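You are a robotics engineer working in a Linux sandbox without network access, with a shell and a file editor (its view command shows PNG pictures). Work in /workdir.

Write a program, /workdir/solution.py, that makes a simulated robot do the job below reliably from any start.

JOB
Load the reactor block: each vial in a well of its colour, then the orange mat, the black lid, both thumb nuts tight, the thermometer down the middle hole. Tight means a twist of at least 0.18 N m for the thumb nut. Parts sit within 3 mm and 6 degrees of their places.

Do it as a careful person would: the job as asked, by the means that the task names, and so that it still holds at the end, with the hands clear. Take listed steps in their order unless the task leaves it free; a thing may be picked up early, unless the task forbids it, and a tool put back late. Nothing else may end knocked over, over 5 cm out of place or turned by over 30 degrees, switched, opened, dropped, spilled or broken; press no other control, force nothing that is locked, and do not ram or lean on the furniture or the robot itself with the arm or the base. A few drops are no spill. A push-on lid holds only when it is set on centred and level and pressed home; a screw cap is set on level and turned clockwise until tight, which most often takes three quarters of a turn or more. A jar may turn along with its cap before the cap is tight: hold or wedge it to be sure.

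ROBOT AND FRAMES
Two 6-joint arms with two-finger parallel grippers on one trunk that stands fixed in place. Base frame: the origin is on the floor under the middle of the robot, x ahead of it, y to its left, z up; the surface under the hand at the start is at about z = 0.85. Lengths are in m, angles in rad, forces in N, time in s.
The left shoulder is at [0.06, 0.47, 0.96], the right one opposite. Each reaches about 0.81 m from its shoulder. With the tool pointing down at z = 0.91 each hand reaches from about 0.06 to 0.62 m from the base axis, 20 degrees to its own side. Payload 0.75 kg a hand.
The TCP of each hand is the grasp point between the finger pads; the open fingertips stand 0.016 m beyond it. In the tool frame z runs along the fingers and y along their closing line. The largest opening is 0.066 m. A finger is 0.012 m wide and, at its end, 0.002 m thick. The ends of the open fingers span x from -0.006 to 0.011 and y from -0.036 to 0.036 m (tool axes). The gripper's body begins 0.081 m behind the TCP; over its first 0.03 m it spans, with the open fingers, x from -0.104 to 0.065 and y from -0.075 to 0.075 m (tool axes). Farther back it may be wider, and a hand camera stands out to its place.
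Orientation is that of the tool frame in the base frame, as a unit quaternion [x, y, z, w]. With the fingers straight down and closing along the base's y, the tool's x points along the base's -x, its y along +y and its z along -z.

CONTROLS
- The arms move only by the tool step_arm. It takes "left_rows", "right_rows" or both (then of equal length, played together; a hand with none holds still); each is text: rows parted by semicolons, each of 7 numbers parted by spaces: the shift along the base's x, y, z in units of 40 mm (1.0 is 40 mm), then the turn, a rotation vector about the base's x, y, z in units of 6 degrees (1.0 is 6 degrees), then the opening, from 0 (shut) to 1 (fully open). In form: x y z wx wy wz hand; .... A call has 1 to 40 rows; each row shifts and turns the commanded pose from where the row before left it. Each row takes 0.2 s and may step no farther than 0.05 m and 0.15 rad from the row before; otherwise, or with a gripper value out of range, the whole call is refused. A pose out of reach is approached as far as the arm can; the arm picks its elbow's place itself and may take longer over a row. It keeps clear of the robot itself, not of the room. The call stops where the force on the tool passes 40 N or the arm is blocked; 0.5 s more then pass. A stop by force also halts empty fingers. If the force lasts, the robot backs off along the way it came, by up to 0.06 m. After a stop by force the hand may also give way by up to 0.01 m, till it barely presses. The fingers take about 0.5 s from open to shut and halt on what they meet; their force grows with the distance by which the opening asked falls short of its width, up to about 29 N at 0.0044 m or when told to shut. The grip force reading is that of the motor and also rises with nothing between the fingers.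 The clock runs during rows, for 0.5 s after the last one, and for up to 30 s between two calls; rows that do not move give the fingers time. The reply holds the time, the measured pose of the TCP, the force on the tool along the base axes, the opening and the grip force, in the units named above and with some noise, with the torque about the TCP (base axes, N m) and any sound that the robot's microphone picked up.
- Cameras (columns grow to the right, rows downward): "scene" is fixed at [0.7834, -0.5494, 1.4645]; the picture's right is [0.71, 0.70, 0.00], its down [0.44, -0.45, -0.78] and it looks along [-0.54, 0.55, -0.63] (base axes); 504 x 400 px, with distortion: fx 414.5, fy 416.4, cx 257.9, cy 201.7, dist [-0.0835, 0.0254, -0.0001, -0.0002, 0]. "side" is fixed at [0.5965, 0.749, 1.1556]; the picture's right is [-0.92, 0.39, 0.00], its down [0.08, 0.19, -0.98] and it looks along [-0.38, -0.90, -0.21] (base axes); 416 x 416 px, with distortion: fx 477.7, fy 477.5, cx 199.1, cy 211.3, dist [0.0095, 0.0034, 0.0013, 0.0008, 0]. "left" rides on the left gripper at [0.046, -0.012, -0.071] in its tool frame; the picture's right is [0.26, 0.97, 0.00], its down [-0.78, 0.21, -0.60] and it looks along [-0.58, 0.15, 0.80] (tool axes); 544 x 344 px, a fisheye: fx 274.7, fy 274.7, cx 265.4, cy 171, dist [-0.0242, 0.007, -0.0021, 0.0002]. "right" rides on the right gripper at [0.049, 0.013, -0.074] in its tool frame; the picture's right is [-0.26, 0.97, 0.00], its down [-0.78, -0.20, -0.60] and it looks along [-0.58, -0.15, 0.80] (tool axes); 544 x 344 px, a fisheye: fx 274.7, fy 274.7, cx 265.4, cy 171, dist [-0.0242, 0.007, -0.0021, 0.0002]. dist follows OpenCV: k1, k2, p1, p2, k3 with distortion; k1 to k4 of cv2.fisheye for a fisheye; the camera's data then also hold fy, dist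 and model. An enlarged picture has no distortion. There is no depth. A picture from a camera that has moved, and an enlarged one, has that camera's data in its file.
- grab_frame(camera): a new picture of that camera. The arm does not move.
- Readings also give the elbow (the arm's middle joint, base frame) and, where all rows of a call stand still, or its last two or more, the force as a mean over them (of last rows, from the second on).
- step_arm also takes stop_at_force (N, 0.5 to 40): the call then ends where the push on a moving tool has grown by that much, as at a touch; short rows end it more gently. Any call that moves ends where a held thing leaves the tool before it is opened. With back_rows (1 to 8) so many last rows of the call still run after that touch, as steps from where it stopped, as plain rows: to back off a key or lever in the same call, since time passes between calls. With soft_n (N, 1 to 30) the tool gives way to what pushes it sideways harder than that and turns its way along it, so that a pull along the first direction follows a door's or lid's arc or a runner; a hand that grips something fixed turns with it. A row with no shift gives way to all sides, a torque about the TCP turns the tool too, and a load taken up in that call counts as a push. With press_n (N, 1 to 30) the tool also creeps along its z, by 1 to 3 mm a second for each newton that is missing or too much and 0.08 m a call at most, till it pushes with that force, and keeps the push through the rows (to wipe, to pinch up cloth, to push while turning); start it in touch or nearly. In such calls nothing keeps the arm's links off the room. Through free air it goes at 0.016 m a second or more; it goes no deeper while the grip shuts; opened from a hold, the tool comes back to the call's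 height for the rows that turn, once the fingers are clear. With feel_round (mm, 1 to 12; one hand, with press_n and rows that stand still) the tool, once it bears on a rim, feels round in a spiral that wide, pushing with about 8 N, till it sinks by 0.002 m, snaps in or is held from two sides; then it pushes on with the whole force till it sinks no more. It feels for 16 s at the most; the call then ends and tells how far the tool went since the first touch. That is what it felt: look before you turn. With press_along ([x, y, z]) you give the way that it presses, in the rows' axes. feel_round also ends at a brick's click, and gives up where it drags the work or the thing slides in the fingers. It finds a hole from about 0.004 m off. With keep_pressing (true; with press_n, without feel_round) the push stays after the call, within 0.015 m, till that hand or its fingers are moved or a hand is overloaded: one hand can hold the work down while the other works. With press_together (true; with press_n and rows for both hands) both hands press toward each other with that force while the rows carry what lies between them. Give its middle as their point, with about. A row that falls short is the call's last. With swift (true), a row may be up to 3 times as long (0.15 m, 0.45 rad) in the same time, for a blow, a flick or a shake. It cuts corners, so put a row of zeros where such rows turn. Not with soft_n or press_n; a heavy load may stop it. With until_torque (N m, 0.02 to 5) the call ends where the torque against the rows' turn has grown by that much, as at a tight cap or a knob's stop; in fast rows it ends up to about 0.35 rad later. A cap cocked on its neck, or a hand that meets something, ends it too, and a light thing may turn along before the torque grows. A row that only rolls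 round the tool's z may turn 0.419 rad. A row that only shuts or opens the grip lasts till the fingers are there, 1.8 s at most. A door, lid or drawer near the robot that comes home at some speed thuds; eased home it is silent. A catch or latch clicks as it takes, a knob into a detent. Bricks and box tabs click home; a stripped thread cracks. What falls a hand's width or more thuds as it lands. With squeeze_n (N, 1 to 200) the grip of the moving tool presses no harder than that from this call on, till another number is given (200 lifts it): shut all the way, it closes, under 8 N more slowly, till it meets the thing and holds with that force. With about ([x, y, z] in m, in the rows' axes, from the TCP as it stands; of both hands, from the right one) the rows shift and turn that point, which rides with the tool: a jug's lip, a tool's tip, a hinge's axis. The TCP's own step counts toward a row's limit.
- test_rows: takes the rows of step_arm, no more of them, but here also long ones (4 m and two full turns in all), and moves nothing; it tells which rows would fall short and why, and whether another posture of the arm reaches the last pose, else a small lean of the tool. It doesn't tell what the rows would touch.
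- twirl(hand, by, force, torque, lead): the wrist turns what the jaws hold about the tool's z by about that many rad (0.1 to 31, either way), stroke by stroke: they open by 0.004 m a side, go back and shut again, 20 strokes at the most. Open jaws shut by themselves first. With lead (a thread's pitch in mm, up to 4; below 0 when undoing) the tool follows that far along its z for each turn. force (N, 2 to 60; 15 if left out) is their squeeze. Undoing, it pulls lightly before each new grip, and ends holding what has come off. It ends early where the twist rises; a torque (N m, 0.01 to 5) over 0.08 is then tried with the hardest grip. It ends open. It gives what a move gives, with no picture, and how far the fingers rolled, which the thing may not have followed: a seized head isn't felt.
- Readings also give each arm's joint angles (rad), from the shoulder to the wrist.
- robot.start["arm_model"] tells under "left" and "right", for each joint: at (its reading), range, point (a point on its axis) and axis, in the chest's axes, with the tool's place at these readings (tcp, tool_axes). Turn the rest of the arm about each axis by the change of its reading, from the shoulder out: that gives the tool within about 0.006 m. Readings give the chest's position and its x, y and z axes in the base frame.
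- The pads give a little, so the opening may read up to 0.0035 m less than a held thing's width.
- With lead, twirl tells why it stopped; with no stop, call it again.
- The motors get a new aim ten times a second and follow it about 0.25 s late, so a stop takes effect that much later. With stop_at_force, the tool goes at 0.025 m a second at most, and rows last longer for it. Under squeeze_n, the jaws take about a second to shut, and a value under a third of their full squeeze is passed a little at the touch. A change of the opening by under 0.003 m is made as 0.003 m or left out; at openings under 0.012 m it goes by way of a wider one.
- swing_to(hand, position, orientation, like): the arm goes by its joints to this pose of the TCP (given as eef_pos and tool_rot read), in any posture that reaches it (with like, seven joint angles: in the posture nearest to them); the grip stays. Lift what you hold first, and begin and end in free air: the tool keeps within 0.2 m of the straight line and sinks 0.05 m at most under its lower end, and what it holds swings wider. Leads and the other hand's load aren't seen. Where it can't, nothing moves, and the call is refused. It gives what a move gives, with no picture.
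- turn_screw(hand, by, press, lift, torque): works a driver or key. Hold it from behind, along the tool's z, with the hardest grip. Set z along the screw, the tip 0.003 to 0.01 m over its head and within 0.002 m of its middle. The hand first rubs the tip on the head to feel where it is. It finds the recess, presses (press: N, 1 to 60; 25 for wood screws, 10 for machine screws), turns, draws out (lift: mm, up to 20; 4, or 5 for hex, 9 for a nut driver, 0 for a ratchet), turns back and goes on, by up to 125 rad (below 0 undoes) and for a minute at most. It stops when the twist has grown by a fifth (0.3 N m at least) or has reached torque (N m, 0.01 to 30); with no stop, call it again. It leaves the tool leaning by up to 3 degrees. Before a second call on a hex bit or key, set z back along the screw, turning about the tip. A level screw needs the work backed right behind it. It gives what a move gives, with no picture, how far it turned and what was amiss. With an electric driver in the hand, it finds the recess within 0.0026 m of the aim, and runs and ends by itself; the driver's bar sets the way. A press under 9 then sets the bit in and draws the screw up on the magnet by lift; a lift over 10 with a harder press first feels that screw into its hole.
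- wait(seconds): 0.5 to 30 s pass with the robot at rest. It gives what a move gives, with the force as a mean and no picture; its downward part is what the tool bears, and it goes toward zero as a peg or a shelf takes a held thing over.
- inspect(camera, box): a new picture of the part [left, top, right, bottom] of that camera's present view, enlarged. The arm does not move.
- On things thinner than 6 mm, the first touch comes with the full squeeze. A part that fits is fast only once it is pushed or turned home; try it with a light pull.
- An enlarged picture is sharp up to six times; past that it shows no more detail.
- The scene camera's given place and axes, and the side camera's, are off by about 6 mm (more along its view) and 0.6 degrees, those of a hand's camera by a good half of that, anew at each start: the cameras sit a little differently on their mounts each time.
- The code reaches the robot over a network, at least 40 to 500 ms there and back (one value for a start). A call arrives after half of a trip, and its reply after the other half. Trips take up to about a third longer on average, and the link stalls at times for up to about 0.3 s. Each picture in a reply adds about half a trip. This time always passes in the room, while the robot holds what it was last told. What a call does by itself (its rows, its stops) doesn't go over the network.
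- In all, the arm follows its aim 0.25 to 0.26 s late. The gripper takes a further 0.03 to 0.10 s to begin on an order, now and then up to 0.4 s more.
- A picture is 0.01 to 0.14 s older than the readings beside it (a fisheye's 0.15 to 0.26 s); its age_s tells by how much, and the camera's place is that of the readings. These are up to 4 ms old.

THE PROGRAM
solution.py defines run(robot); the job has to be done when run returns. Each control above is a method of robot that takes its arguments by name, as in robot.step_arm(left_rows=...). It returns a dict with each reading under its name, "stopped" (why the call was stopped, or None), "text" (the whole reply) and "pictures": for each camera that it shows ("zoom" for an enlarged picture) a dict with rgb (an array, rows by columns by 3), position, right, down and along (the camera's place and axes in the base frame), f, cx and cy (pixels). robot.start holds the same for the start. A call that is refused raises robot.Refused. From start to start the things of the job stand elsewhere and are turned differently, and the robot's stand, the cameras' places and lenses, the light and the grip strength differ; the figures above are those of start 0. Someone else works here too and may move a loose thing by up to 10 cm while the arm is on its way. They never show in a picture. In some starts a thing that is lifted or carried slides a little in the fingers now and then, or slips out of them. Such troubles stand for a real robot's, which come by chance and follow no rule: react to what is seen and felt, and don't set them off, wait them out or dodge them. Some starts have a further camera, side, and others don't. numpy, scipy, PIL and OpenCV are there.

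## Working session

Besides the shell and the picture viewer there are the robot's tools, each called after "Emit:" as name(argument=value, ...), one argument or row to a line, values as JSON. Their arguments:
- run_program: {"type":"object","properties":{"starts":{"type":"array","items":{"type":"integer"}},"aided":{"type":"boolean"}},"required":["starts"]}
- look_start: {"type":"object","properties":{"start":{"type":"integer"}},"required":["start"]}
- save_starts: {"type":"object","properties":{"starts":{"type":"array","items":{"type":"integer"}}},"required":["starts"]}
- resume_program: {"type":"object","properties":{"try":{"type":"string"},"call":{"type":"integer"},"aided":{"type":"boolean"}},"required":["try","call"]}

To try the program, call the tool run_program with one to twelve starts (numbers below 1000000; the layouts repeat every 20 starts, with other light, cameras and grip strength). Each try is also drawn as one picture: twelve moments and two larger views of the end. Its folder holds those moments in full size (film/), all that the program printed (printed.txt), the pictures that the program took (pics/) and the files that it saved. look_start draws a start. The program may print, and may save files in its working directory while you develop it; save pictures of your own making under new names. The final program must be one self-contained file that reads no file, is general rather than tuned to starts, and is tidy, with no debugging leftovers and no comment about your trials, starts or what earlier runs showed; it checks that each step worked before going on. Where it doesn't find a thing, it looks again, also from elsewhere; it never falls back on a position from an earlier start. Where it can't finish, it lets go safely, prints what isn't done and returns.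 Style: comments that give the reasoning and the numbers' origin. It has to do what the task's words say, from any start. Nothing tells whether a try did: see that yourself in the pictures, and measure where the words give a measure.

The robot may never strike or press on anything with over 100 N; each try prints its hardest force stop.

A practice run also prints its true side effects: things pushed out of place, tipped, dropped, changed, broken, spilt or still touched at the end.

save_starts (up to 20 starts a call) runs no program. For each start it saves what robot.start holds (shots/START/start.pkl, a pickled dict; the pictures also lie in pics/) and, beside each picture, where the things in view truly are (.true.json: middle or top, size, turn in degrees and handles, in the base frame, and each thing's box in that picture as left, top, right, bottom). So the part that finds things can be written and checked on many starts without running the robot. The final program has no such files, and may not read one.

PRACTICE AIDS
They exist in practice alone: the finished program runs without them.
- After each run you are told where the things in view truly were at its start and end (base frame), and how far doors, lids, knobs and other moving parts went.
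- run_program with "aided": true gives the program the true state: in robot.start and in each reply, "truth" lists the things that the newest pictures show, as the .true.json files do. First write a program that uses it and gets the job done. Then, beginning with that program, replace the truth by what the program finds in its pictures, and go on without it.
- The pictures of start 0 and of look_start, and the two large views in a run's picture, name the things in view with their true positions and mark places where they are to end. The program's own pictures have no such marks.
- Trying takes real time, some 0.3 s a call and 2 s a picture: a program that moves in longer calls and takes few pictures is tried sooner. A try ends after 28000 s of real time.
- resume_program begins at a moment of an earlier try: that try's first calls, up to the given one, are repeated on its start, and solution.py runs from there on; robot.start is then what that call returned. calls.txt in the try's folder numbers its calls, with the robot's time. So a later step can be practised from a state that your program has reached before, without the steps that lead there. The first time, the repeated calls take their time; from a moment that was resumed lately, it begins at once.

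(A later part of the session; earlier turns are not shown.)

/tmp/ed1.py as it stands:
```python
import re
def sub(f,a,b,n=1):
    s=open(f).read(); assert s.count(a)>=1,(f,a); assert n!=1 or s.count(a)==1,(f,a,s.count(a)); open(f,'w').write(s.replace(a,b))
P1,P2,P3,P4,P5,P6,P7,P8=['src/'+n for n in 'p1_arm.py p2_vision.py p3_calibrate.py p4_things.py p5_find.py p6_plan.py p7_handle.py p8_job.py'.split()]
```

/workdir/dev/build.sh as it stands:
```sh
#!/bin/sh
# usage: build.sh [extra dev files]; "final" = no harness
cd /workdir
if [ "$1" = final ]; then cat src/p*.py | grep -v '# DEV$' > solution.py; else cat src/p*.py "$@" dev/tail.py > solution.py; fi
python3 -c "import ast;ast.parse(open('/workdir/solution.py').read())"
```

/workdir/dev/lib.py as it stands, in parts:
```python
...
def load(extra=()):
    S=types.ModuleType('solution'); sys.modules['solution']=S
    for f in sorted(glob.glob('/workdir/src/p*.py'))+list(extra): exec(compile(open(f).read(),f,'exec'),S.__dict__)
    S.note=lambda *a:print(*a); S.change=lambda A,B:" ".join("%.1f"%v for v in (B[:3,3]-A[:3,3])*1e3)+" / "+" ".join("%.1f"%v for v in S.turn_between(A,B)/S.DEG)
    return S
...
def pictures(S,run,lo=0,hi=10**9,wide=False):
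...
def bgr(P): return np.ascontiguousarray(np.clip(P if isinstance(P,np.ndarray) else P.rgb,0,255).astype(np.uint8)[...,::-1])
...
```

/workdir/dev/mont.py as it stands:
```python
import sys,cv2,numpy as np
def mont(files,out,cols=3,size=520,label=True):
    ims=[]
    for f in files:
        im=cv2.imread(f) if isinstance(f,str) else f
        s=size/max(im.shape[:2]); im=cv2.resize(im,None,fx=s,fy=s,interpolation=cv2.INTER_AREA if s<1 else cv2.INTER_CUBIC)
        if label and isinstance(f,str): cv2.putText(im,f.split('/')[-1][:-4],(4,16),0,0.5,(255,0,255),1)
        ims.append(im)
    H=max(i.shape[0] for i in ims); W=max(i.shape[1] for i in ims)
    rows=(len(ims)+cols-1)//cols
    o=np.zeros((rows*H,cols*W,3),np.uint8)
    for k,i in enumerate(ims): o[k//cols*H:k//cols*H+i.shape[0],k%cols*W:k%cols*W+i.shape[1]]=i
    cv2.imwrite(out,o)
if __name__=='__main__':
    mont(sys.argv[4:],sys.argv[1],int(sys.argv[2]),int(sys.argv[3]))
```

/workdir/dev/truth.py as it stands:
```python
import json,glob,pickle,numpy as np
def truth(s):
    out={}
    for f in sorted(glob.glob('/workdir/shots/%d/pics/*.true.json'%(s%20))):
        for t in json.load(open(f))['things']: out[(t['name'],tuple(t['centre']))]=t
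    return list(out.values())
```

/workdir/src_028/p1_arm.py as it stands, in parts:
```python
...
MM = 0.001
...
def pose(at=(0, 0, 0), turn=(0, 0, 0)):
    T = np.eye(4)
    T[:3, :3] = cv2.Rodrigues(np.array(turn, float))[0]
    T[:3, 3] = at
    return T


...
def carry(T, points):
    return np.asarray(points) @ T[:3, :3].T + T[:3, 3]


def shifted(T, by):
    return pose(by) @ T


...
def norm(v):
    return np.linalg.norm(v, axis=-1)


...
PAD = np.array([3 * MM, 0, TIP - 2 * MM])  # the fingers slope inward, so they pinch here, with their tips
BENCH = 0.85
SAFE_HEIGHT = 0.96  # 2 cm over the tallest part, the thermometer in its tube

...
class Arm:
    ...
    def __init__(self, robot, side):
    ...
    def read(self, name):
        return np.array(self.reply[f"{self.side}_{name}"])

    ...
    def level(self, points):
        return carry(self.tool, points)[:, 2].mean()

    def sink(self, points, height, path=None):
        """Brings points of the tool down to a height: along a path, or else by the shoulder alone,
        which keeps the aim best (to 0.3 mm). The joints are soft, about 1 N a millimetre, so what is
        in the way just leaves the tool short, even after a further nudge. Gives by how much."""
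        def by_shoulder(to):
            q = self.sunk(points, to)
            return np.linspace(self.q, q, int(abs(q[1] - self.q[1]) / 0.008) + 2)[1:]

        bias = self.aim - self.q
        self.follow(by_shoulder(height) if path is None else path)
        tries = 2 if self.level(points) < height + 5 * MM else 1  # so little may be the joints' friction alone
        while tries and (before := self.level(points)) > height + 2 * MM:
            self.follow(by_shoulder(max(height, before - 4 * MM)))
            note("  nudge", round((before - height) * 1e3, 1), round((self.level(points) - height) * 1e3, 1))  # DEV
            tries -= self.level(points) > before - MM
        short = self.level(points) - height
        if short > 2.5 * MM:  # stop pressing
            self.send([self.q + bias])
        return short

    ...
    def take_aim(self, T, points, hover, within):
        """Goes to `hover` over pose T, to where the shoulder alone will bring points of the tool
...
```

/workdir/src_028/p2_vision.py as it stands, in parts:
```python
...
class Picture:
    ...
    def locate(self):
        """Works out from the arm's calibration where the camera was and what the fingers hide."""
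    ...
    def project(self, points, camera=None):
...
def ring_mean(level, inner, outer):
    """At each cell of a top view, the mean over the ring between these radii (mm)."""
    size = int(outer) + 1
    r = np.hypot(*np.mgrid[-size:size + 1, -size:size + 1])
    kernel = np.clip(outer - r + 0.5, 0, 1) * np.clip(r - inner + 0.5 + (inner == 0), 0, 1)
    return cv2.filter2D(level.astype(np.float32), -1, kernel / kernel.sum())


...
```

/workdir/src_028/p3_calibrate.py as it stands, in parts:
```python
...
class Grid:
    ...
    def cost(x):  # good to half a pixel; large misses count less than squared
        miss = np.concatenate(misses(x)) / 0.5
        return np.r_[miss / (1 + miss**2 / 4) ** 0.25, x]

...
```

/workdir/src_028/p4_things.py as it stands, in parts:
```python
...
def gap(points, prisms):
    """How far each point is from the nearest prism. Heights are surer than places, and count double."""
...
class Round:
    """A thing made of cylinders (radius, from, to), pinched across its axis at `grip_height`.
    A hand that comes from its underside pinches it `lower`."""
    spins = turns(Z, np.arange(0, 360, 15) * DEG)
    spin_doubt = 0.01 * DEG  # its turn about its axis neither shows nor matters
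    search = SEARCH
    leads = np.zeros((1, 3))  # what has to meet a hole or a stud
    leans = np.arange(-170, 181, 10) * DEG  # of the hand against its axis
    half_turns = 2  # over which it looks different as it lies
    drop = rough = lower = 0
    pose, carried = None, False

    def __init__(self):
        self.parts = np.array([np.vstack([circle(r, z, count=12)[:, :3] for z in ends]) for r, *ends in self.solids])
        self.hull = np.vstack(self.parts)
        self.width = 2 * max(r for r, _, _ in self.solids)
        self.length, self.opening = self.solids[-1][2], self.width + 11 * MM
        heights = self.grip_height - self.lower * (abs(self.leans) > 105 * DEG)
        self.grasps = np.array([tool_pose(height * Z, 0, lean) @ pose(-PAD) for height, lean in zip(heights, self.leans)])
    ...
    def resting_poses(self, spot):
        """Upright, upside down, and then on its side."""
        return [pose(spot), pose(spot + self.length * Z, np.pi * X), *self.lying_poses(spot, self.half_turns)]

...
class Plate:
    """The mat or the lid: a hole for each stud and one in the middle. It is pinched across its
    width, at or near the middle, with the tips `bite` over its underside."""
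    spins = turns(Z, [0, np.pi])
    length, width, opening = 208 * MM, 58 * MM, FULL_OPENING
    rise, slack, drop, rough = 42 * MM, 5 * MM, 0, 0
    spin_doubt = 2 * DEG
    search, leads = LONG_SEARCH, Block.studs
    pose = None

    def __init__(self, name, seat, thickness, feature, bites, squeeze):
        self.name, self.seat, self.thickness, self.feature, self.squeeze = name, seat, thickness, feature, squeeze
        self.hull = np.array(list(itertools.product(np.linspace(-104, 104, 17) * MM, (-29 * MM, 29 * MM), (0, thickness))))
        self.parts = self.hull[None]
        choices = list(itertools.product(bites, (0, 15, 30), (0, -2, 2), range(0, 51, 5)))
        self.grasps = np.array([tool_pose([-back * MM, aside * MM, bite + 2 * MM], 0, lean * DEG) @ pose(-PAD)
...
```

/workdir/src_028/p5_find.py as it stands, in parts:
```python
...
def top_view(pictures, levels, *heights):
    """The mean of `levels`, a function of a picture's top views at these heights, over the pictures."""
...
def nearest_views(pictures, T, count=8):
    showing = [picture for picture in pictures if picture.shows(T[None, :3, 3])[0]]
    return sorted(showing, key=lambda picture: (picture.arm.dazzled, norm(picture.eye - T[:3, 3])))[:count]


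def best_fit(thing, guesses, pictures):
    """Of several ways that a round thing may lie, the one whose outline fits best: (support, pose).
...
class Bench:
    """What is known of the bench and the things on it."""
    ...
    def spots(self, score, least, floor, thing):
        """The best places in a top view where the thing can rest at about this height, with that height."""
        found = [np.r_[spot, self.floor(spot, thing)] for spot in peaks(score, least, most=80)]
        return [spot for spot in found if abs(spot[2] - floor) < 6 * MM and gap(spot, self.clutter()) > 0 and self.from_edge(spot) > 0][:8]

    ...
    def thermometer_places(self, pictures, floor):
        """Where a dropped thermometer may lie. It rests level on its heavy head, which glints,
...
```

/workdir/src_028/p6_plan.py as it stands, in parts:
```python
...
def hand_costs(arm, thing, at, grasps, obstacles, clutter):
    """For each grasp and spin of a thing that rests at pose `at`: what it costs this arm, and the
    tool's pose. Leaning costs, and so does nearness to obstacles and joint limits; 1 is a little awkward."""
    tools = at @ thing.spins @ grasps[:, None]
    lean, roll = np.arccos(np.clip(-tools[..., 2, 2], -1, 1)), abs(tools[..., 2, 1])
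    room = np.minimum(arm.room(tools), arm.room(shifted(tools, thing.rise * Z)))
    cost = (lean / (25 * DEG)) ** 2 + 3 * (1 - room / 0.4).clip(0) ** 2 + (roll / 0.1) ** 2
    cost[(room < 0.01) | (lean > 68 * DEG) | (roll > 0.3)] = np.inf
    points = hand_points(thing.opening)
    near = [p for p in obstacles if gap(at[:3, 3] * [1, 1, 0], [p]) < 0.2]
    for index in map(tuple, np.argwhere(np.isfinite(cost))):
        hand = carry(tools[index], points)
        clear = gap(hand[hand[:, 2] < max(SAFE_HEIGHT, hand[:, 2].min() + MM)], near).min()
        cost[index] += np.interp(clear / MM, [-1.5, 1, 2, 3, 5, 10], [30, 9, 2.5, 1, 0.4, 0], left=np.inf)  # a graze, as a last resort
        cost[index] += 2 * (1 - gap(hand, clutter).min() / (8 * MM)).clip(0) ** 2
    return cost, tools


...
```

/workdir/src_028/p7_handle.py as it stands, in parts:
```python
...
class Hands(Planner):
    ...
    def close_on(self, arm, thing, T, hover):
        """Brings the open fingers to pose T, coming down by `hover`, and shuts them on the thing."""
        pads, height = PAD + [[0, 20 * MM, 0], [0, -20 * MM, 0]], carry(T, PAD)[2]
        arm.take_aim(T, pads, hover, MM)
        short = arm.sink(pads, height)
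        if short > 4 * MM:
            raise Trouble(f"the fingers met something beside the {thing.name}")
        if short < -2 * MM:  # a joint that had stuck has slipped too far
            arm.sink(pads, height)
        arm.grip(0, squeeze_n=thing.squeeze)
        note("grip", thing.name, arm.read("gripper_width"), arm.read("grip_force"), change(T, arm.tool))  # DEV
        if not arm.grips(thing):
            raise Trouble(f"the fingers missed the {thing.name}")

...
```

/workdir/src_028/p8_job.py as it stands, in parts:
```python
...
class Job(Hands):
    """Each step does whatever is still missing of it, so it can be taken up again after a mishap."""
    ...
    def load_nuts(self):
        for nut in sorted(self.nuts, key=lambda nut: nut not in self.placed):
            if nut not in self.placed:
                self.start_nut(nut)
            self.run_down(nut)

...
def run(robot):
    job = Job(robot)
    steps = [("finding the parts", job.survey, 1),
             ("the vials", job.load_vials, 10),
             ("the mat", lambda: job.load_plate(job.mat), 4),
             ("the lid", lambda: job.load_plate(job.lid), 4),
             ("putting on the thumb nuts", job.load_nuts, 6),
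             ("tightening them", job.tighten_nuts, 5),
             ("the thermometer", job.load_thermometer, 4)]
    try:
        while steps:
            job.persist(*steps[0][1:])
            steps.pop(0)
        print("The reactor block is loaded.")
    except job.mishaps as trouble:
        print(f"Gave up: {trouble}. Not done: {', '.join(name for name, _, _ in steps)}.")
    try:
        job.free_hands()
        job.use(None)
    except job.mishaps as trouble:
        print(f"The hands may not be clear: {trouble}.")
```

```bash
cd /workdir && cat src/p5_find.py | sed -n '95,340p'
```

```text
        return [prism(self.rack.pose @ pose([x, y, 0]), 0.5, half_width, top)
                for x, y, half_width, top in ((0.68, 0, 1, 0.95), (0.69, 0, 0.1, 0.98), (0.665, 0.17, 0.055, 1.14), (0, 0.87, 0.5, 0.92))]

    def from_edge(self, points):
        """How far these places lie behind the bench's front edge. Before it is the robot's dark stand."""
        return (points[..., :2] - self.rack.pose[:2, 3]) @ self.rack.pose[:2, 0] + 0.175

    def floor(self, spot, thing):
        """The height on which a small thing stands at a spot."""
        if thing in self.vials and norm(carry(self.rack.pose, self.rack.marks)[:, :2] - spot).min() < 6 * MM:
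            return HOLE_FLOOR
        flats = [flat.prisms()[0] for flat in (self.rack, self.block, self.mat, self.lid) if flat.pose is not None]
        return max([BENCH] + [flat[-1] for flat in flats if gap(np.r_[spot, 0], [flat]) < 0])

    def floors(self, things):
        """The heights on which to seek these things. A plate on its stand is as high as the rack.
        What has been carried may have dropped onto the block."""
        return [BENCH, RACK_TOP] + [self.cover().prisms()[0][-1]] * any(thing.carried for thing in things)

    # ---- looking

    def use(self, arm):
        """Only one arm is over the bench at a time; the other waits beside its shoulder."""
        for other in self.arms:
            if other is not arm and self.working is not arm:
                other.swing(tool_pose([0.22, 0.52 * np.sign(other.shoulder[1]), 1.08], 0))
        self.working = arm

    def tour(self, number):
        """Takes pictures of the whole bench with both arms. Each tour looks from other places. Till the
        block and the rack are found, the views aim at the right and the left half of the bench."""
        grids, pictures, turn = (self.block, self.rack), [], 25 * np.sin(2 * number)
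        for k, arm in sorted(enumerate(self.arms), key=lambda item: item[1] is not self.working):
            if arm.load:
                continue
            self.use(arm)
            for other, shift, heading, lean, roll, distance in SURVEY:
                grid, mirror = grids[(k + other) % 2], 1 - 2 * k
                middle = [0.42, 0.13 if grid is self.rack else -0.13, grid.height] if grid.pose is None else grid.pose[:3, 3]
                T = view_pose(arm, np.add(middle, [*shift, 0]), mirror * (heading + turn) * DEG, lean * DEG, mirror * roll * DEG, distance)
                if T is not None:
                    arm.opening, arm.keep_off = FULL_OPENING, [] if self.rack.pose is None else self.clutter()
                    arm.swing(T)
                    pictures.append(arm.look())
                for grid in grids:
                    if grid.pose is None:
                        grid.search(pictures[-1:])
        return pictures

    def look_at(self, arm, thing, points):
        """An enlarged picture of these points round a thing, less what vials hide of it."""
        picture = arm.look(points)
        others = [body(vial) for vial in self.loose(self.vials) if vial.pose is not None and vial is not thing]
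        return picture.without(*(other for other in others if picture.hides(other, points.mean(0))))

    def close_ups(self, thing, middle):
        """Two enlarged pictures of a thing, from both sides of the nearest free arm that sees well."""
        arm = min(self.arms, key=lambda arm: norm(arm.shoulder - middle) + 0.27 * arm.dazzled + (arm.load is not None))
        self.use(arm)
        pictures = []
        for turn in (-50 * DEG, 50 * DEG):
            if (T := view_pose(arm, middle, arm.bearing(middle) + turn, 10 * DEG, 0, 0.17)) is not None:
                arm.swing(T)
                pictures.append(self.look_at(arm, thing, middle + (thing.length / 2 + 12 * MM) * np.r_[np.eye(3), -np.eye(3)]))
        return pictures

    # ---- finding

    def spots(self, score, least, floor, thing):
        """The best places in a top view where the thing can rest at about this height, with that height."""
        found = [np.r_[spot, self.floor(spot, thing)] for spot in peaks(score, least, most=80)]
        return [spot for spot in found if abs(spot[2] - floor) < 6 * MM and gap(spot, self.clutter()) > 0 and self.from_edge(spot) > 0][:8]

    def is_seated(self, pictures):
        """Whether the thing that was on its way in sits in its place. The hole or the studs leave it
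        little play sideways, so a slanting view tells its height well. One that hangs higher is noted there."""
        thing, seat = self.bound[0], self.block.pose @ self.bound[1]
        best = 0.6  # a true fit lays three quarters of an outline on edges, a chance one less than this
        for lift in MM * np.arange(0, 31, 6):
            tilt = DEG * (1 + lift / (10 * MM))
            T, support = fit(thing.seated_outline, shifted(seat, lift * Z), pictures, [MM, MM, 4 * MM, tilt, tilt, thing.spin_doubt],
                             rough=thing.rough)
            note("confirm", thing.name, round(lift * 1e3), round(support, 2), change(seat, T))  # DEV
            if support > best and norm((T - seat)[:2, 3]) < 4 * MM and T[2, 3] > seat[2, 3] - 4 * MM:
                best, thing.pose = support + 0.1, seat if T[2, 3] < seat[2, 3] + 3 * MM else T
        if thing.pose is not seat:
            return False
        self.placed.append(thing)
        self.bound = None
        checkpoint(self, "p%d" % len(self.placed))  # DEV
        return True

    def find_block(self, pictures):
        """Finds the block again: by the plate on it, or else by the colours in and round its wells."""
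        top = self.cover()
        if top is self.block:
            colours = np.arange(len(COLOURS))[:, None, None]
            views = [ring_mean(view, 0, 13) for view in top_view(pictures, lambda view: paint(view) == colours, BLOCK_TOP)]
            guesses = best_places(lambda at: sum(at(views[COLOURS.index(c)], mark).clip(0, 0.2) for c, mark in zip(top.colours, top.marks)),
                                  BLOCK_TOP, np.arange(0, 360, 4) * DEG)
        else:
            guesses = self.plate_places(top, pictures, top.seat)
        for guess in top.pose, *guesses:
            move = guess @ inverse(top.pose)
            hiding = [carry(move, body(thing, top.pose[2, 3])) for thing in self.placed if thing.prisms()[-1][-1] > top.prisms()[0][-1] + MM]
            views = [picture.without(*hiding) for picture in nearest_views(pictures, guess)]
            T, support = fit(top.outline, guess, views, [5 * MM, 5 * MM, MM, 0.2 * DEG, 0.2 * DEG, 3 * DEG], **LONG_SEARCH)
            note("find block", round(support, 2), change(top.pose, T))  # DEV
            if support > 0.6:
                return self.move_block((T if T[:3, 0] @ top.pose[:3, 0] > 0 else T @ turns(Z, np.pi)) @ inverse(top.pose))
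        raise Trouble("the block is nowhere to be seen")

    def plate_places(self, plate, pictures, height):
        """The places on the bench where the plate's colour falls off most all round its edge."""
        view = cv2.blur(top_view(pictures, plate.feature, height + plate.thickness), (3, 3))
        edge, on_bench = box_outline(Z, 104 * MM, 29 * MM, 0, None)[0][::3], self.from_edge(GRID) > 25 * MM

        def score(at):
            falls = (at(view, p[:3] - 6 * MM * p[6:]) - at(view, p[:3] + 6 * MM * p[6:]) for p in edge)
            return at(on_bench, np.zeros(3)) * sum(fall.clip(0, 0.2) for fall in falls)

        return best_places(score, height, np.arange(0, 180, 4) * DEG)

    def find_plate(self, plate, pictures):
        for height in BAR_TOP, BENCH, BLOCK_TOP, plate.seat, STUD_TOP:  # all but the first, if it has slipped on its way
            for guess in self.plate_places(plate, pictures, height):
                T, support = fit(plate.outline, guess, nearest_views(pictures, guess), [5 * MM] * 3 + [2 * DEG] * 3, **plate.search)
                note("plate", plate.name, round(support, 2), change(guess, T))  # DEV
                if support > 0.6:
                    plate.pose = T
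                    return

    def identify(self, thing, middle):
        """Tells from close-ups whether the thing is at this place, and which way up. Gives its pose or None."""
        views = self.close_ups(thing, middle)
        if views:
            support, T = best_fit(thing, thing.resting_poses(np.r_[middle[:2], self.floor(middle[:2], thing)]), views)
            note("close", thing.name, round(support, 2), round(T[2, 2]), carry(T, thing.middle).round(3))  # DEV
            return thing.right_way(T, views) if support > 0.5 else None

    def settle_on(self, things, suggestions, pictures):
        """Gives the missing ones of like things their poses, from the best of the suggestions (each
        a list of poses at one spot). Only a standing vial is plain from afar."""
        def vacant(T):
            taken = [carry(thing.pose, kind.middle) for thing in things if thing.pose is not None]
            return all(norm((carry(T, kind.middle) - other)[:2]) > 0.8 * kind.width for other in taken)

        kind, looks, ruled_out = things[0], 4, self.ruled_out[things[0].name]
        fits = [best_fit(kind, guesses, views) for guesses in suggestions if (views := nearest_views(pictures, guesses[0]))]
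        fits = sorted((found for found in fits if found[0] > 0.25), key=lambda found: -found[0])
        note("fits", kind.name, [(round(float(s), 2), round(T[2, 2])) for s, T in fits[:4]])  # DEV
        for support, T in fits:
            if self.missing(things) and vacant(T):
                if kind not in self.vials or T[2, 2] < 0.5 or support < 0.55:
                    middle = carry(T, kind.middle)
                    if not looks or any(norm((middle - other)[:2]) < 6 * MM for other in ruled_out):
                        continue
                    if (T := self.identify(kind, middle)) is None:
                        ruled_out.append(middle)
                        looks -= 1
                if T is not None and vacant(T):
                    self.missing(things)[0].pose = T

    def find_vials(self, pictures):
        colours, floors = np.arange(len(COLOURS))[:, None, None], [(BENCH + HOLE_FLOOR) / 2, *self.floors(self.vials)[1:]]
        # Seen from above, the label covers the axis between these heights.
        standing = [top_view(pictures, lambda low, high: (paint(low) == colours) & (paint(high) == colours),
                             floor + 11 * MM, floor + 24 * MM) for floor in floors]
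        lying = [top_view(pictures, lambda view: paint(view) == colours, floor + 9 * MM) for floor in floors]
        for k, colour in enumerate(COLOURS):
            vials, suggestions = [vial for vial in self.vials if vial.colour == colour], []
            if not self.missing(vials):
                continue
            for floor, upright, flat in zip(floors, standing, lying):
                for spot in self.spots(ring_mean(upright[k], 0, 7) - ring_mean(upright[k], 14, 20), 0.1, floor, vials[0]):
                    suggestions.append(vials[0].resting_poses(spot)[:2])
                for spot in self.spots(ring_mean(flat[k], 0, 13) - ring_mean(flat[k], 20, 26), 0.35, floor, vials[0]):
                    suggestions.append(vials[0].resting_poses(spot)[2:])
            self.settle_on(vials, suggestions, pictures)

    def find_nuts(self, pictures):
        """A nut mirrors what is round it, so it is told by its dark hole or, on its side, by its glints."""
        def hole(rgb):
            return np.tanh((ring_mean(darkness(rgb), 0, 2.5) - ring_mean(darkness(rgb), 4.5, 7)) / 0.15)

        nuts, suggestions = self.nuts, []
        known = [body(thing) for thing in (*self.vials, self.thermometer) if thing.pose is not None]
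        pictures = [picture.without(*known) for picture in pictures]
        for floor in self.floors(nuts):
            holes = top_view(pictures, hole, floor + 15 * MM)
            glints = ring_mean(top_view(pictures, roughness, floor + 13 * MM), 0, 10)
            suggestions += [nuts[0].resting_poses(spot)[:2] for spot in self.spots(holes, 0.15, floor, nuts[0])]
            suggestions += [nuts[0].resting_poses(spot)[2:] for spot in self.spots(glints, 0.6, floor, nuts[0])]
        self.settle_on(nuts, suggestions, pictures)

    def thermometer_places(self, pictures, floor):
        """Where a dropped thermometer may lie. It rests level on its heavy head, which glints,
        and its stem makes a line of sharp edges that ends in the air."""
        thing = self.thermometer
        view = top_view(pictures, roughness, floor + thing.width / 2)
        head, view = ring_mean(view, 0, 10), cv2.blur(view, (4, 4))

        def score(at):
            stem = np.array([[at(view, MM * np.array([x, y, 0])) for x in range(-58, -15, 7)] for y in (0, -9, 9)])
            return at(head, 0 * X) * (stem[0].min(0) - np.maximum(stem[1:, :5].max(0).mean(0), at(view, -68 * MM * X)))

        places = best_places(score, floor + thing.width / 2, np.arange(0, 360, 4) * DEG, 15)
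        return [axis_pose(T[:3, 3], T[:3, 0]) @ pose(-thing.middle) for T in places]

    def find_thermometer(self, pictures):
        """Looks in its tube, first from afar and then closely, and last all over the bench."""
        thing, guess = self.thermometer, self.rack.pose @ pose(self.rack.tube + 2 * MM * Z)
        for views in lambda: nearest_views(pictures, guess), lambda: self.close_ups(thing, carry(guess, thing.stem * Z)):
            T, support = fit(thing.seated_outline, guess, views(), thing.doubt_at(guess, 2 * MM, DEG))
            note("thermometer", round(support, 2), change(guess, T))  # DEV
            thing.drawn = support < 0.5
            if not thing.drawn:
                thing.pose = T
                return
        guesses = [T for floor in self.floors([thing]) for T in self.thermometer_places(pictures, floor)]
        support, T = max((best_fit(thing, [T], nearest_views(pictures, T)) for T in guesses), key=lambda found: found[0])
        note("dropped thermometer", round(support, 2), carry(T, 0.0345 * Z).round(3).tolist())  # DEV
        thing.pose = T if support > 0.55 else None

    def forget(self):
        """After a mishap, nothing loose is taken to be where it was."""
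        self.ruled_out = {thing.name: [] for thing in self.things}
        for thing in self.loose(self.things):
            thing.pose = None

    def take_stock(self, pictures):
        """Finds the block again, and whatever is missing."""
        if self.bound and self.missing(self.bound[:1]):
            self.is_seated(self.close_ups(self.bound[0], carry(self.block.pose @ self.bound[1], self.bound[0].hull).mean(0)))
        self.find_block(pictures)
        for plate in self.missing([self.mat, self.lid]):
            self.find_plate(plate, pictures)
            if plate.pose is not None and abs(plate.pose[2, 3] - BAR_TOP) < 4 * MM:
                bars = [prism(plate.pose @ pose(x * X), 6 * MM, 40 * MM, BAR_TOP) for x in (-55 * MM, 55 * MM)]
                self.stands.setdefault(plate.name, [*bars, prism(plate.pose, 55 * MM, 6 * MM, BAR_TOP)])
        if self.missing(self.vials):
            self.find_vials(pictures)
        if self.missing([self.thermometer]):
            self.find_thermometer(pictures)
        if self.missing(self.nuts):
            self.find_nuts(pictures)
```

```bash
cd /workdir && cat > /tmp/n1.py <<'E'
import pickle,glob,numpy as np
out=[];big=[]
for d in sorted(glob.glob('runs/028_*'))+sorted(glob.glob('runs/026_*')):
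    L=pickle.load(open(d+'/log.pkl','rb'))
    for l in open(d+'/notes.txt'):
        w=l.split()
        if len(w)>4 and w[2]=='nudge':
            c=int(w[0]); side='left' if 'left_rows' in L[c][1] else 'right'; r=L[c-1][2]
            out.append((float(w[3]),float(w[4]),r[side+'_wrist_force'][2],L[c][2][side+'_wrist_force'][2],r[side+'_joint angles'][3]))
    for c,(n,k,r) in enumerate(L):
        for side in('left','right'):
            if side+'_rows' in k and np.linalg.norm(r[side+'_wrist_force'])>24 and r[side+'_eef_pos'][2]>.97: big.append((d[-3:],c,side[0],round(float(np.linalg.norm(r[side+'_wrist_force']))),r[side+'_joint angles'][3],r[side+'_joint angles'][5]))
o=np.array(out); print(len(o))
for lo,hi in((-30,5),(5,10),(10,15),(15,18),(18,22),(22,50)):
    m=(o[:,2]>=lo)&(o[:,2]<hi); print(lo,hi,m.sum(),'helped',(m&(o[:,0]-o[:,1]>1.5)).sum(),'max after',o[m,3].max() if m.any() else '')
print(o[o[:,2]>15]); print(big[:30],len(big))
E
timeout 200 python3 /tmp/n1.py; sed -n '1,94p' src/p5_find.py; grep -n "dropped thermometer" runs/028_start626/notes.txt
```

```text
591
-30 5 554 helped 296 max after 11.9
5 10 30 helped 3 max after 14.4
10 15 6 helped 1 max after 18.5
15 18 0 helped 0 max after 
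18 22 1 helped 0 max after 27.6
22 50 0 helped 0 max after 
[[ 7.9    7.5   20.9   27.6    2.339]]
[('626', 31, 'r', 24, 0.738, 1.55), ('627', 37, 'r', 25, 0.89, 1.545), ('627', 723, 'r', 30, 0.511, 1.838), ('627', 757, 'r', 27, 0.642, 1.587), ('628', 31, 'r', 26, 0.581, 1.843), ('628', 32, 'r', 25, 0.581, 1.841), ('628', 140, 'r', 27, 0.63, 1.627), ('628', 210, 'r', 26, 0.71, 1.775), ('628', 602, 'l', 25, 0.756, 1.689), ('630', 1263, 'l', 26, 0.62, 1.791), ('630', 1337, 'l', 28, 0.688, 1.689), ('630', 1338, 'l', 26, 0.689, 1.689), ('630', 1339, 'l', 25, 0.689, 1.689), ('630', 1358, 'l', 28, 0.73, 1.508), ('630', 1359, 'l', 27, 0.731, 1.506), ('630', 1360, 'l', 26, 0.731, 1.506), ('630', 1431, 'l', 27, 0.682, 1.745), ('630', 1432, 'l', 26, 0.684, 1.745), ('631', 182, 'r', 27, 0.707, 1.621), ('631', 264, 'l', 28, 0.599, 1.552), ('631', 265, 'l', 29, 0.6, 1.55), ('631', 266, 'l', 28, 0.602, 1.55), ('631', 321, 'r', 24, 0.527, 1.326), ('631', 435, 'l', 25, 0.688, 1.773), ('631', 468, 'r', 27, 0.656, 1.716), ('631', 794, 'r', 27, 0.539, 1.88), ('631', 795, 'r', 25, 0.539, 1.88), ('631', 900, 'r', 28, 0.672, 1.81), ('631', 901, 'r', 28, 0.674, 1.81), ('631', 902, 'r', 26, 0.674, 1.81)] 110


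# ---------------------------------------------------------------- finding the things
# A thing shows at the same place in all pictures only on the plane at its own height. So top
# views, averaged over the pictures, suggest places; fitting the outline there decides.

def paint(rgb):
    """Which of the HUES each RGB value has, by its index; -1 where it is pale or dark."""
    hue, saturation, value = np.moveaxis(cv2.cvtColor(rgb, cv2.COLOR_RGB2HSV), -1, 0)
    nearest = np.argmax(np.cos(DEG * (np.arange(361)[:, None] - list(HUES.values()))), 1)
    return np.where((saturation > 0.38) & (value > 40), nearest[hue.astype(int)], -1)


def roughness(rgb):
    """How sharply the lightness changes at each pixel, from 0 to 1."""
    return np.tanh(np.hypot(*np.gradient(lightness(rgb))) / 0.02)


def top_view(pictures, levels, *heights):
    """The mean of `levels`, a function of a picture's top views at these heights, over the pictures."""
    total, count = 0, 0.5  # what only one picture shows counts less
    for picture in pictures:
        views, seen = zip(*(picture.from_above(height) for height in heights))
        seen = np.all(seen, 0)
        total, count = total + levels(*views) * seen, count + seen
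    return np.float32(total / count)


def best_places(score, height, headings, count=3):
    """The level poses with the highest scores, to 3 mm and 2 cm apart. `score` is given a function that
    reads a top view at a point of the thing, for all places of the thing's origin at once."""
    def reader(heading):
        return lambda view, point: np.roll(view[::3, ::3], np.rint(carry(turns(Z, heading), point)[:2] / (-3 * MM)).astype(int), (0, 1))

    scores, places = np.array([score(reader(heading)) for heading in headings]), GRID[::3, ::3]
    for _ in range(count):
        k, i, j = np.unravel_index(scores.argmax(), scores.shape)
        yield pose([*places[i, j], height], headings[k] * Z)
        scores[:, norm(places - places[i, j]) < 20 * MM] = -np.inf


def nearest_views(pictures, T, count=8):
    showing = [picture for picture in pictures if picture.shows(T[None, :3, 3])[0]]
    return sorted(showing, key=lambda picture: (picture.arm.dazzled, norm(picture.eye - T[:3, 3])))[:count]


def best_fit(thing, guesses, pictures):
    """Of several ways that a round thing may lie, the one whose outline fits best: (support, pose).
    Turned over, a label fits just as well, but only if the vial floats or sinks by a centimetre."""
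    fits = [fit(thing.outline, guess, pictures, thing.doubt_at(guess, 6 * MM, 15 * DEG), (5 * MM, 3 * MM, 1.5 * MM, MM))
            for guess in guesses]
    best = np.argmax([support - abs(carry(T - guess, thing.middle)[2]) / (50 * MM) for (T, support), guess in zip(fits, guesses)])
    return fits[best][::-1]


class Bench:
    """What is known of the bench and the things on it."""

    def __init__(self, arms):
        self.arms, self.working = arms, None
        self.block, self.rack = Block(), Rack()
        self.vials = [Vial(colour) for colour in COLOURS * 2]
        self.mat = Plate("orange mat", MAT_SEAT, 5 * MM, tint("orange"), (-2 * MM, 1.2 * MM), 20)
        self.lid = Plate("black lid", LID_SEAT, 10 * MM, darkness, (3 * MM, 5 * MM), 30)
        self.nuts, self.thermometer = [Nut(), Nut()], Thermometer()
        self.things = [*self.vials, self.mat, self.lid, *self.nuts, self.thermometer]
        self.stands = {}  # that the mat and the lid lay on: two bars and a spine each
        self.placed = []  # what is on the block, in order
        self.bound = None  # what is on its way in, and its seat in the block's axes
        self.ruled_out = {}  # for each name, the places where close-ups showed no such thing

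    def loose(self, things):
        return [thing for thing in things if thing not in self.placed and all(arm.load is not thing for arm in self.arms)]

    def missing(self, things):
        return [thing for thing in self.loose(things) if thing.pose is None]

    def cover(self):
        """The block, or the topmost plate on it."""
        return next((plate for plate in (self.lid, self.mat) if plate in self.placed), self.block)

    def move_block(self, move):
        """Moves the block, which stays level, and all that is on it."""
        T = move @ self.block.pose
        move = pose(T[:3, 3], np.arctan2(T[1, 0], T[0, 0]) * Z) @ inverse(self.block.pose)
        for thing in (self.block, *self.placed):
            thing.pose = move @ thing.pose

    def obstacles(self, *but):
        things = [p for thing in self.things if thing not in but and thing.pose is not None for p in thing.prisms()]
        return [prism(np.eye(4), 9, 9, BENCH), *self.block.prisms(), *self.rack.prisms(), *sum(self.stands.values(), []), *things]

    def clutter(self):
        """Other lab ware stands behind the rack (beakers, tubes, a pipette stand) and far to its left (boxes)."""
515:1111 2003 dropped thermometer 0.48 [0.479, -0.073, 0.862]
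519:1186 2122 dropped thermometer 0.49 [0.267, -0.04, 0.863]
523:1264 2251 dropped thermometer 0.48 [0.27, -0.042, 0.863]
529:1353 2392 dropped thermometer 0.86 [0.546, 0.062, 0.863]
```

```bash
cd /workdir && cat > /tmp/e9.py <<'E'
exec(open('/tmp/ed1.py').read())
sub(P7,'''        """Brings the open fingers to pose T, coming down by `hover`, and shuts them on the thing."""
        pads, height = PAD + [[0, 20 * MM, 0], [0, -20 * MM, 0]], carry(T, PAD)[2]
        arm.take_aim(T, pads, hover, MM)
''','''        """Brings the open fingers to pose T, coming down by `hover`, and shuts them on the thing. The
        shoulder's arc runs up to 3 mm inward in a centimetre, so the aim is taken at the thing's `entry`."""
        pads, height = PAD + [[0, 20 * MM, 0], [0, -20 * MM, 0]], carry(T, PAD)[2]
        arm.take_aim(shifted(T, thing.entry * Z), pads, hover - thing.entry, MM)
''')
sub(P4,"    drop = rough = lower = 0\n","    drop = rough = lower = entry = 0\n")
sub(P4,"    rise, slack, drop, rough = 42 * MM, 5 * MM, 0, 0\n","    rise, slack, drop, rough = 42 * MM, 5 * MM, 0, 0\n    entry = 6 * MM  # over the grip: there the tips pass its top, with only 4 mm to spare on each side\n")
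sub(P1,'''        while tries and (before := self.level(points)) > height + 2 * MM:
''','''        while tries and (before := self.level(points)) > height + 2 * MM and self.read("wrist_force")[2] < FIRM_TOUCH:
''')
sub(P1,"BENCH = 0.85\n","FIRM_TOUCH = 18  # N; the joints' friction alone reads up to 15\nBENCH = 0.85\n")
sub(P8,'''        for nut in sorted(self.nuts, key=lambda nut: nut not in self.placed):
''','''        """A nut that has dropped onto the lid goes before one on the bench, or the fingers would sweep it off."""
        for nut in sorted(self.nuts, key=lambda nut: (nut not in self.placed, 0 if nut.pose is None else -nut.pose[2, 3])):
''')
sub(P6,'''        cost[index] += 2 * (1 - gap(hand, clutter).min() / (8 * MM)).clip(0) ** 2
''','''        clear = gap(hand, clutter).min()  # the lab ware doesn't fill its zone to the edge
        cost[index] += 2 * (1 - clear / (8 * MM)).clip(0) ** 2 if clear > -30 * MM else np.inf
''')
sub(P5,"thing.pose = T if support > 0.55 else None","thing.pose = T if support > 0.65 else None")
sub(P8,'("finding the parts", job.survey, 1)','("finding the parts", job.survey, 2)')
E
python3 /tmp/e9.py && diff -r src_028 src | grep -c '^>' ; cat dev/x5.py; dev/build.sh; (OMP_NUM_THREADS=1 timeout 500 python3 dev/dry.py 0 1 2 4 5 9 10 11 12 13 > /tmp/dryA.txt 2>&1 &)
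```

```text
13
from lib import *
S=load(); MM=.001; S.note=lambda *a:print('  ',*[str(x).replace('np.float64','') for x in a])
TR={'601':(0.295, 0.272,-78),'604':(0.547, -0.353,29),'606':(0.223, 0.509,31),'610':(0.324, -0.271,-156),'615':(0.583, -0.125,-132)}
for run in sys.argv[1:]:
    R='027_start'+run; cp=sorted(glob.glob('runs/%s/cp_found*'%R))[0].split('cp_')[1][:-4]
    st,P,calls=resumed(S,R,R,cp); d=int([l for l in open('runs/%s/notes.txt'%R) if 'DROPPED' in l][0].split()[0])
    A=[P[c] for c in calls if d<c<=st['call']]; W=[p for p in A if p.lens is not None][:20]; Zs=[p for p in A if p.lens is None]
    arms=list({id(p.arm):p.arm for p in W}.values()); job=S.Job.__new__(S.Job); S.Bench.__init__(job,arms); job.block.pose,job.rack.pose=st['block'],st['rack']; job.block.colours=st['colours']
    print('==',run,TR[run])
    def close_ups(thing,middle):
        V=[p for p in Zs if S.norm(p.project(middle[None])[0]-272)<140][:2]
        print('   ','ZOOM' if V else 'nozoom',thing.name); return V or S.nearest_views(W,S.pose(middle))
    job.close_ups=close_ups; job.forget(); job.take_stock(W)
    print([(t.name[:3],round(t.pose[2,2]),round(S.carry(t.pose,t.length/2*S.Z)[2],3)) if t.pose is not None else t.name for t in job.vials+job.nuts])
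    th=job.thermometer; print('thermo',None if th.pose is None else S.carry(th.pose,.0345*S.Z).round(3).tolist())
```

```bash
cd /workdir && cat dev/lib.py | head -70
```

```text
import sys,os,pickle,glob,types,time
sys.path[:0]=['/workdir','/workdir/dev']
import numpy as np,cv2
from mont import mont
from truth import truth
np.set_printoptions(precision=2,suppress=True,linewidth=200)
def load(extra=()):
    S=types.ModuleType('solution'); sys.modules['solution']=S
    for f in sorted(glob.glob('/workdir/src/p*.py'))+list(extra): exec(compile(open(f).read(),f,'exec'),S.__dict__)
    S.note=lambda *a:print(*a); S.change=lambda A,B:" ".join("%.1f"%v for v in (B[:3,3]-A[:3,3])*1e3)+" / "+" ".join("%.1f"%v for v in S.turn_between(A,B)/S.DEG)
    return S
class Shot(dict):
    def __missing__(s,k):
        if k=='rgb' and os.path.exists(s['file']): return cv2.imread(s['file'])[...,::-1].copy()
        raise KeyError(k)
def log(run):
    d='/workdir/runs/'+run; L=pickle.load(open(d+'/log.pkl','rb'))
    F=sorted((f for f in glob.glob(d+'/pics/*.png') if '/000_' not in f),key=lambda f:int(os.path.basename(f).split('_')[0]))
    F=iter(F[max(0,len(F)-sum(len(r['pictures']) for n,k,r in L[1:])):])
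    last={}
    for n,k,r in L:
        last.update({a:b for a,b in r.items() if a.startswith(('left_','right_'))}); r.update(last)
    for i,(n,k,r) in enumerate(L):
        for c,p in r['pictures'].items():
            f='%s/pics/000_%s.png'%(d,c) if i==0 else next(F,'')
            r['pictures'][c]=Shot(p,file=f)
    return L
def pictures(S,run,lo=0,hi=10**9,wide=False):
    L=log(run); rob=types.SimpleNamespace(start=L[0][2]); arms={h:S.Arm(rob,h) for h in('left','right')}; out=[]
    for i,(n,k,r) in enumerate(L):
        if 'left_eef_pos' in r:
            for a in arms.values(): a.reply=r
        for c,p in r['pictures'].items():
            h=k.get('camera',c)
            if h in arms and lo<=i<=hi and not(wide and c=='zoom'): P=S.Picture(arms[h],p); P.i=i; out.append(P)
    return arms,out
def bgr(P): return np.ascontiguousarray(np.clip(P if isinstance(P,np.ndarray) else P.rgb,0,255).astype(np.uint8)[...,::-1])
def dots(im,uv,col=(255,0,255),s=1,r=1):
    for u in np.reshape(uv,(-1,2)):
        if np.all(np.abs(u)<5000): cv2.circle(im,tuple(int(v) for v in np.round(((u+.5)*s-.5)*8)),int(r*8),col,-1,cv2.LINE_AA,3)
    return im
def calibrated(S,run):
    arms,P=pictures(S,run); C=pickle.load(open('/workdir/runs/%s/cal.pkl'%run,'rb'))
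    arms['right'].errors,arms['left'].errors=C['err']; P=[p for p in P if p.i>0]
    for p in P: p.locate()
    return arms,P,C
def to_cal(S,C):
    T={t['name']:np.array(t['centre']) for t in C['truth']}
    return S.level_pose(np.array([T['reactor block'],T['thermometer']-[.084,.063,0]]),np.array([C['G'][0][:2,3],C['G'][1][:2,3]]),0)
def commands(S,L,h):
    """per step_arm call of arm h: (index, commanded joint path, read joints, reply)"""
    a=S.Arm(types.SimpleNamespace(start=L[0][2]),h); T=S.tool_pose(L[0][2][h+'_eef_pos'],0); out=[]
    for i,(n,k,r) in enumerate(L):
        if h+'_rows' in k:
            path=[]
            for row in k[h+'_rows'].split(';'):
                v=np.array(row.split(),float); p=T[:3,3]+v[:3]*.04; T=S.pose(turn=v[3:6]*6*S.DEG)@T; T[:3,3]=p; path.append(a.solve(T))
            a.reply=r; out.append((i,np.array(path),a.solve(a.read_pose()),r))
    return out
def restored(S,run,cp):
    """pictures of a run with the calibration of its checkpoint"""
    st=pickle.load(open('/workdir/runs/%s/cp_%s.pkl'%(run,cp),'rb')); arms,P=pictures(S,run)
    arms['right'].errors,arms['left'].errors=[a['errors'] for a in st['arms']]; P=[p for p in P if p.i>0]
    for p in P: p.locate()
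    return st,{p.i:p for p in P}
def drawn(S,p,*items):
    im=bgr(p)
    for (outline,T),col in zip(items,[(255,0,255),(0,255,0),(255,255,0),(0,255,255)]):
        for c,f in outline(S.carry(S.inverse(T),p.eye)):
            if len(c): dots(im,p.project(S.carry(T,c[:,:3])),col,1,1.2)
```

```bash
cd /workdir && cat > dev/x8.py <<'E'
from lib import *
S=load(); MM=.001
for run in sys.argv[1:]:
    R='028_start'+run; N=open('runs/%s/notes.txt'%R).read().splitlines(); dl=[l for l in N if 'DROPPED thermo' in l][0]; d=int(dl.split()[0]); print('==',run,dl[-40:])
    st=pickle.load(open('runs/%s/cp_tight.pkl'%R,'rb')); arms,P=pictures(S,R,d+1,d+82); arms['right'].errors,arms['left'].errors=[a['errors'] for a in st['arms']]
    for p in P: p.locate()
    W=[p for p in P if p.lens is not None][:20]; job=S.Job.__new__(S.Job); S.Bench.__init__(job,list(arms.values())); job.block.pose,job.rack.pose=st['block'],st['rack']
    for t,T in zip(job.things,st['poses']): t.pose=T
    job.placed=[job.things[k] for k in st['placed']]; th=job.thermometer; th.drawn=True; th.pose=None; print(len(W))
    g=S.ring_mean(S.top_view(W,S.roughness,S.BENCH+13*MM),0,10)
    for spot in job.spots(g,.5,S.BENCH,th):
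        s,T=S.best_fit(th,[th.resting_poses(spot)[1]],S.nearest_views(W,S.pose(spot))); print(' up',spot.round(3),round(s,2),T[:3,3].round(3))
    for T in job.thermometer_places(W,S.BENCH):
        s,T=S.best_fit(th,[T],S.nearest_views(W,T)); print(' lying',round(s,2),S.carry(T,.0345*S.Z).round(3).tolist())
    if run=='635':
        c=np.array([.495,0,.87]); V=S.nearest_views(W,S.pose(c))[:6]; ims=[]
        for p in V:
            u,v=p.project(c[None])[0].astype(int); im=cv2.copyMakeBorder(bgr(p),70,70,70,70,0)[v:v+140,u:u+140]; ims.append(cv2.resize(im,(280,280)))
        cv2.imwrite('v/a.png',np.vstack([np.hstack(ims[:3]),np.hstack(ims[3:6])]))
E
OMP_NUM_THREADS=1 timeout 400 python3 dev/x8.py 635 637 626 630 2>&1 | sed 's/np.float64//g' | cut -c1-130; cat /tmp/dryA.txt | cut -c1-260
```

```text
== 635 rmometer [(0.495, 0.0, 0.884, -97, 180)]
20
 up [ 0.29 -0.25  0.85] 0.34 [ 0.29 -0.26  0.92]
 up [ 0.26 -0.24  0.85] 0.36 [ 0.26 -0.25  0.92]
 up [ 0.5  -0.24  0.85] 0.34 [ 0.5  -0.25  0.92]
 up [ 0.48 -0.24  0.85] 0.33 [ 0.49 -0.24  0.92]
 up [0.42 0.45 0.85] 0.51 [0.42 0.47 0.92]
 up [ 0.29 -0.12  0.85] 0.42 [ 0.29 -0.13  0.92]
 up [ 0.47 -0.13  0.85] 0.25 [ 0.47 -0.13  0.92]
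 up [0.5  0.01 0.85] 0.9 [0.5  0.01 0.92]
 lying 0.4 [0.179, -0.411, 0.864]
 lying 0.32 [0.489, -0.176, 0.859]
 lying 0.48 [0.291, -0.227, 0.86]
 lying 0.3 [0.554, 0.202, 0.865]
 lying 0.4 [0.269, -0.224, 0.864]
 lying 0.3 [0.287, -0.158, 0.861]
 lying 0.35 [0.208, -0.28, 0.86]
 lying 0.43 [0.316, 0.047, 0.863]
 lying 0.35 [0.483, -0.153, 0.866]
 lying 0.43 [0.484, -0.23, 0.86]
 lying 0.26 [0.588, 0.201, 0.859]
 lying 0.22 [0.219, -0.415, 0.862]
 lying 0.3 [0.457, 0.048, 0.866]
 lying 0.29 [0.279, 0.133, 0.866]
 lying 0.3 [0.482, -0.248, 0.862]
== 637 ometer [(0.555, 0.089, 0.884, -88, 180)]
20
 up [ 0.34 -0.1   0.85] 0.34 [ 0.34 -0.1   0.92]
 up [0.58 0.29 0.85] 0.21 [0.59 0.29 0.92]
 up [ 0.52 -0.05  0.85] 0.35 [ 0.53 -0.05  0.92]
 up [0.34 0.14 0.85] 0.37 [0.34 0.14 0.92]
 up [ 0.31 -0.1   0.85] 0.27 [ 0.31 -0.09  0.92]
 up [0.53 0.05 0.85] 0.25 [0.52 0.05 0.93]
 up [0.54 0.07 0.85] 0.3 [0.54 0.07 0.92]
 up [ 0.34 -0.    0.85] 0.33 [ 0.34 -0.    0.92]
 lying 0.28 [0.525, 0.02, 0.862]
 lying 0.43 [0.528, -0.023, 0.858]
 lying 0.25 [0.524, -0.018, 0.862]
 lying 0.23 [0.221, -0.33, 0.864]
 lying 0.31 [0.577, 0.321, 0.857]
 lying 0.26 [0.61, 0.293, 0.861]
 lying 0.23 [0.576, 0.363, 0.861]
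 lying 0.35 [0.528, 0.02, 0.859]
 lying 0.34 [0.524, -0.035, 0.862]
 lying 0.32 [0.607, 0.22, 0.858]
 lying 0.45 [0.338, -0.079, 0.859]
 lying 0.37 [0.173, 0.411, 0.868]
 lying 0.2 [0.626, 0.298, 0.864]
 lying 0.41 [0.526, 0.041, 0.859]
 lying 0.28 [0.508, 0.268, 0.866]
== 626 mometer [(0.545, 0.063, 0.863, -87, 90)]
20
 up [ 0.48 -0.09  0.85] 0.32 [ 0.48 -0.1   0.92]
 up [0.53 0.07 0.85] 0.42 [0.53 0.07 0.92]
 up [ 0.27 -0.06  0.85] 0.31 [ 0.26 -0.06  0.92]
 up [0.29 0.14 0.85] 0.27 [0.29 0.14 0.92]
 up [0.49 0.26 0.85] 0.43 [0.49 0.25 0.92]
 up [0.52 0.32 0.85] 0.21 [0.52 0.32 0.92]
 up [0.54 0.29 0.85] 0.27 [0.54 0.3  0.92]
 up [0.27 0.03 0.85] 0.27 [0.27 0.03 0.92]
 lying 0.48 [0.479, -0.073, 0.862]
 lying 0.26 [0.466, -0.029, 0.864]
 lying 0.34 [0.631, -0.378, 0.86]
 lying 0.27 [0.646, -0.365, 0.867]
 lying 0.32 [0.563, 0.293, 0.863]
 lying 0.38 [0.591, -0.369, 0.862]
 lying 0.36 [0.483, -0.065, 0.855]
 lying 0.25 [0.532, 0.359, 0.861]
 lying 0.33 [0.46, 0.268, 0.865]
 lying 0.33 [0.175, 0.434, 0.859]
 lying 0.4 [0.267, -0.037, 0.857]
 lying 0.29 [0.556, 0.071, 0.861]
 lying 0.36 [0.268, 0.01, 0.861]
 lying 0.18 [0.212, 0.472, 0.865]
 lying 0.38 [0.598, -0.349, 0.863]
== 630 ometer [(0.155, -0.217, 0.027, -82, 62)]
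20
 up [ 0.34 -0.27  0.85] 0.35 [ 0.34 -0.27  0.92]
 up [ 0.54 -0.26  0.85] 0.4 [ 0.54 -0.27  0.92]
 up [ 0.31 -0.26  0.85] 0.38 [ 0.31 -0.26  0.92]
 up [ 0.52 -0.15  0.85] 0.33 [ 0.53 -0.15  0.92]
 up [ 0.32 -0.14  0.85] 0.33 [ 0.32 -0.15  0.92]
 up [ 0.53 -0.17  0.85] 0.27 [ 0.54 -0.17  0.92]
 up [ 0.55 -0.14  0.85] 0.38 [ 0.55 -0.15  0.92]
 up [0.57 0.12 0.85] 0.18 [0.57 0.12 0.92]
 lying 0.18 [0.223, 0.434, 0.862]
 lying 0.78 [0.39, 0.468, 0.863]
 lying 0.18 [0.222, 0.241, 0.864]
 lying 0.29 [0.538, -0.197, 0.86]
 lying 0.19 [0.22, 0.337, 0.864]
 lying 0.41 [0.46, 0.471, 0.86]
 lying 0.22 [0.188, 0.272, 0.867]
 lying 0.24 [0.263, 0.127, 0.861]
 lying 0.25 [0.583, 0.159, 0.859]
 lying 0.23 [0.181, -0.471, 0.862]
 lying 0.18 [0.261, -0.012, 0.866]
 lying 0.52 [0.54, -0.249, 0.861]
 lying 0.12 [0.227, 0.366, 0.863]
 lying 0.0 [0.223, 0.157, 0.864]
 lying 0.33 [0.554, 0.405, 0.858]
```

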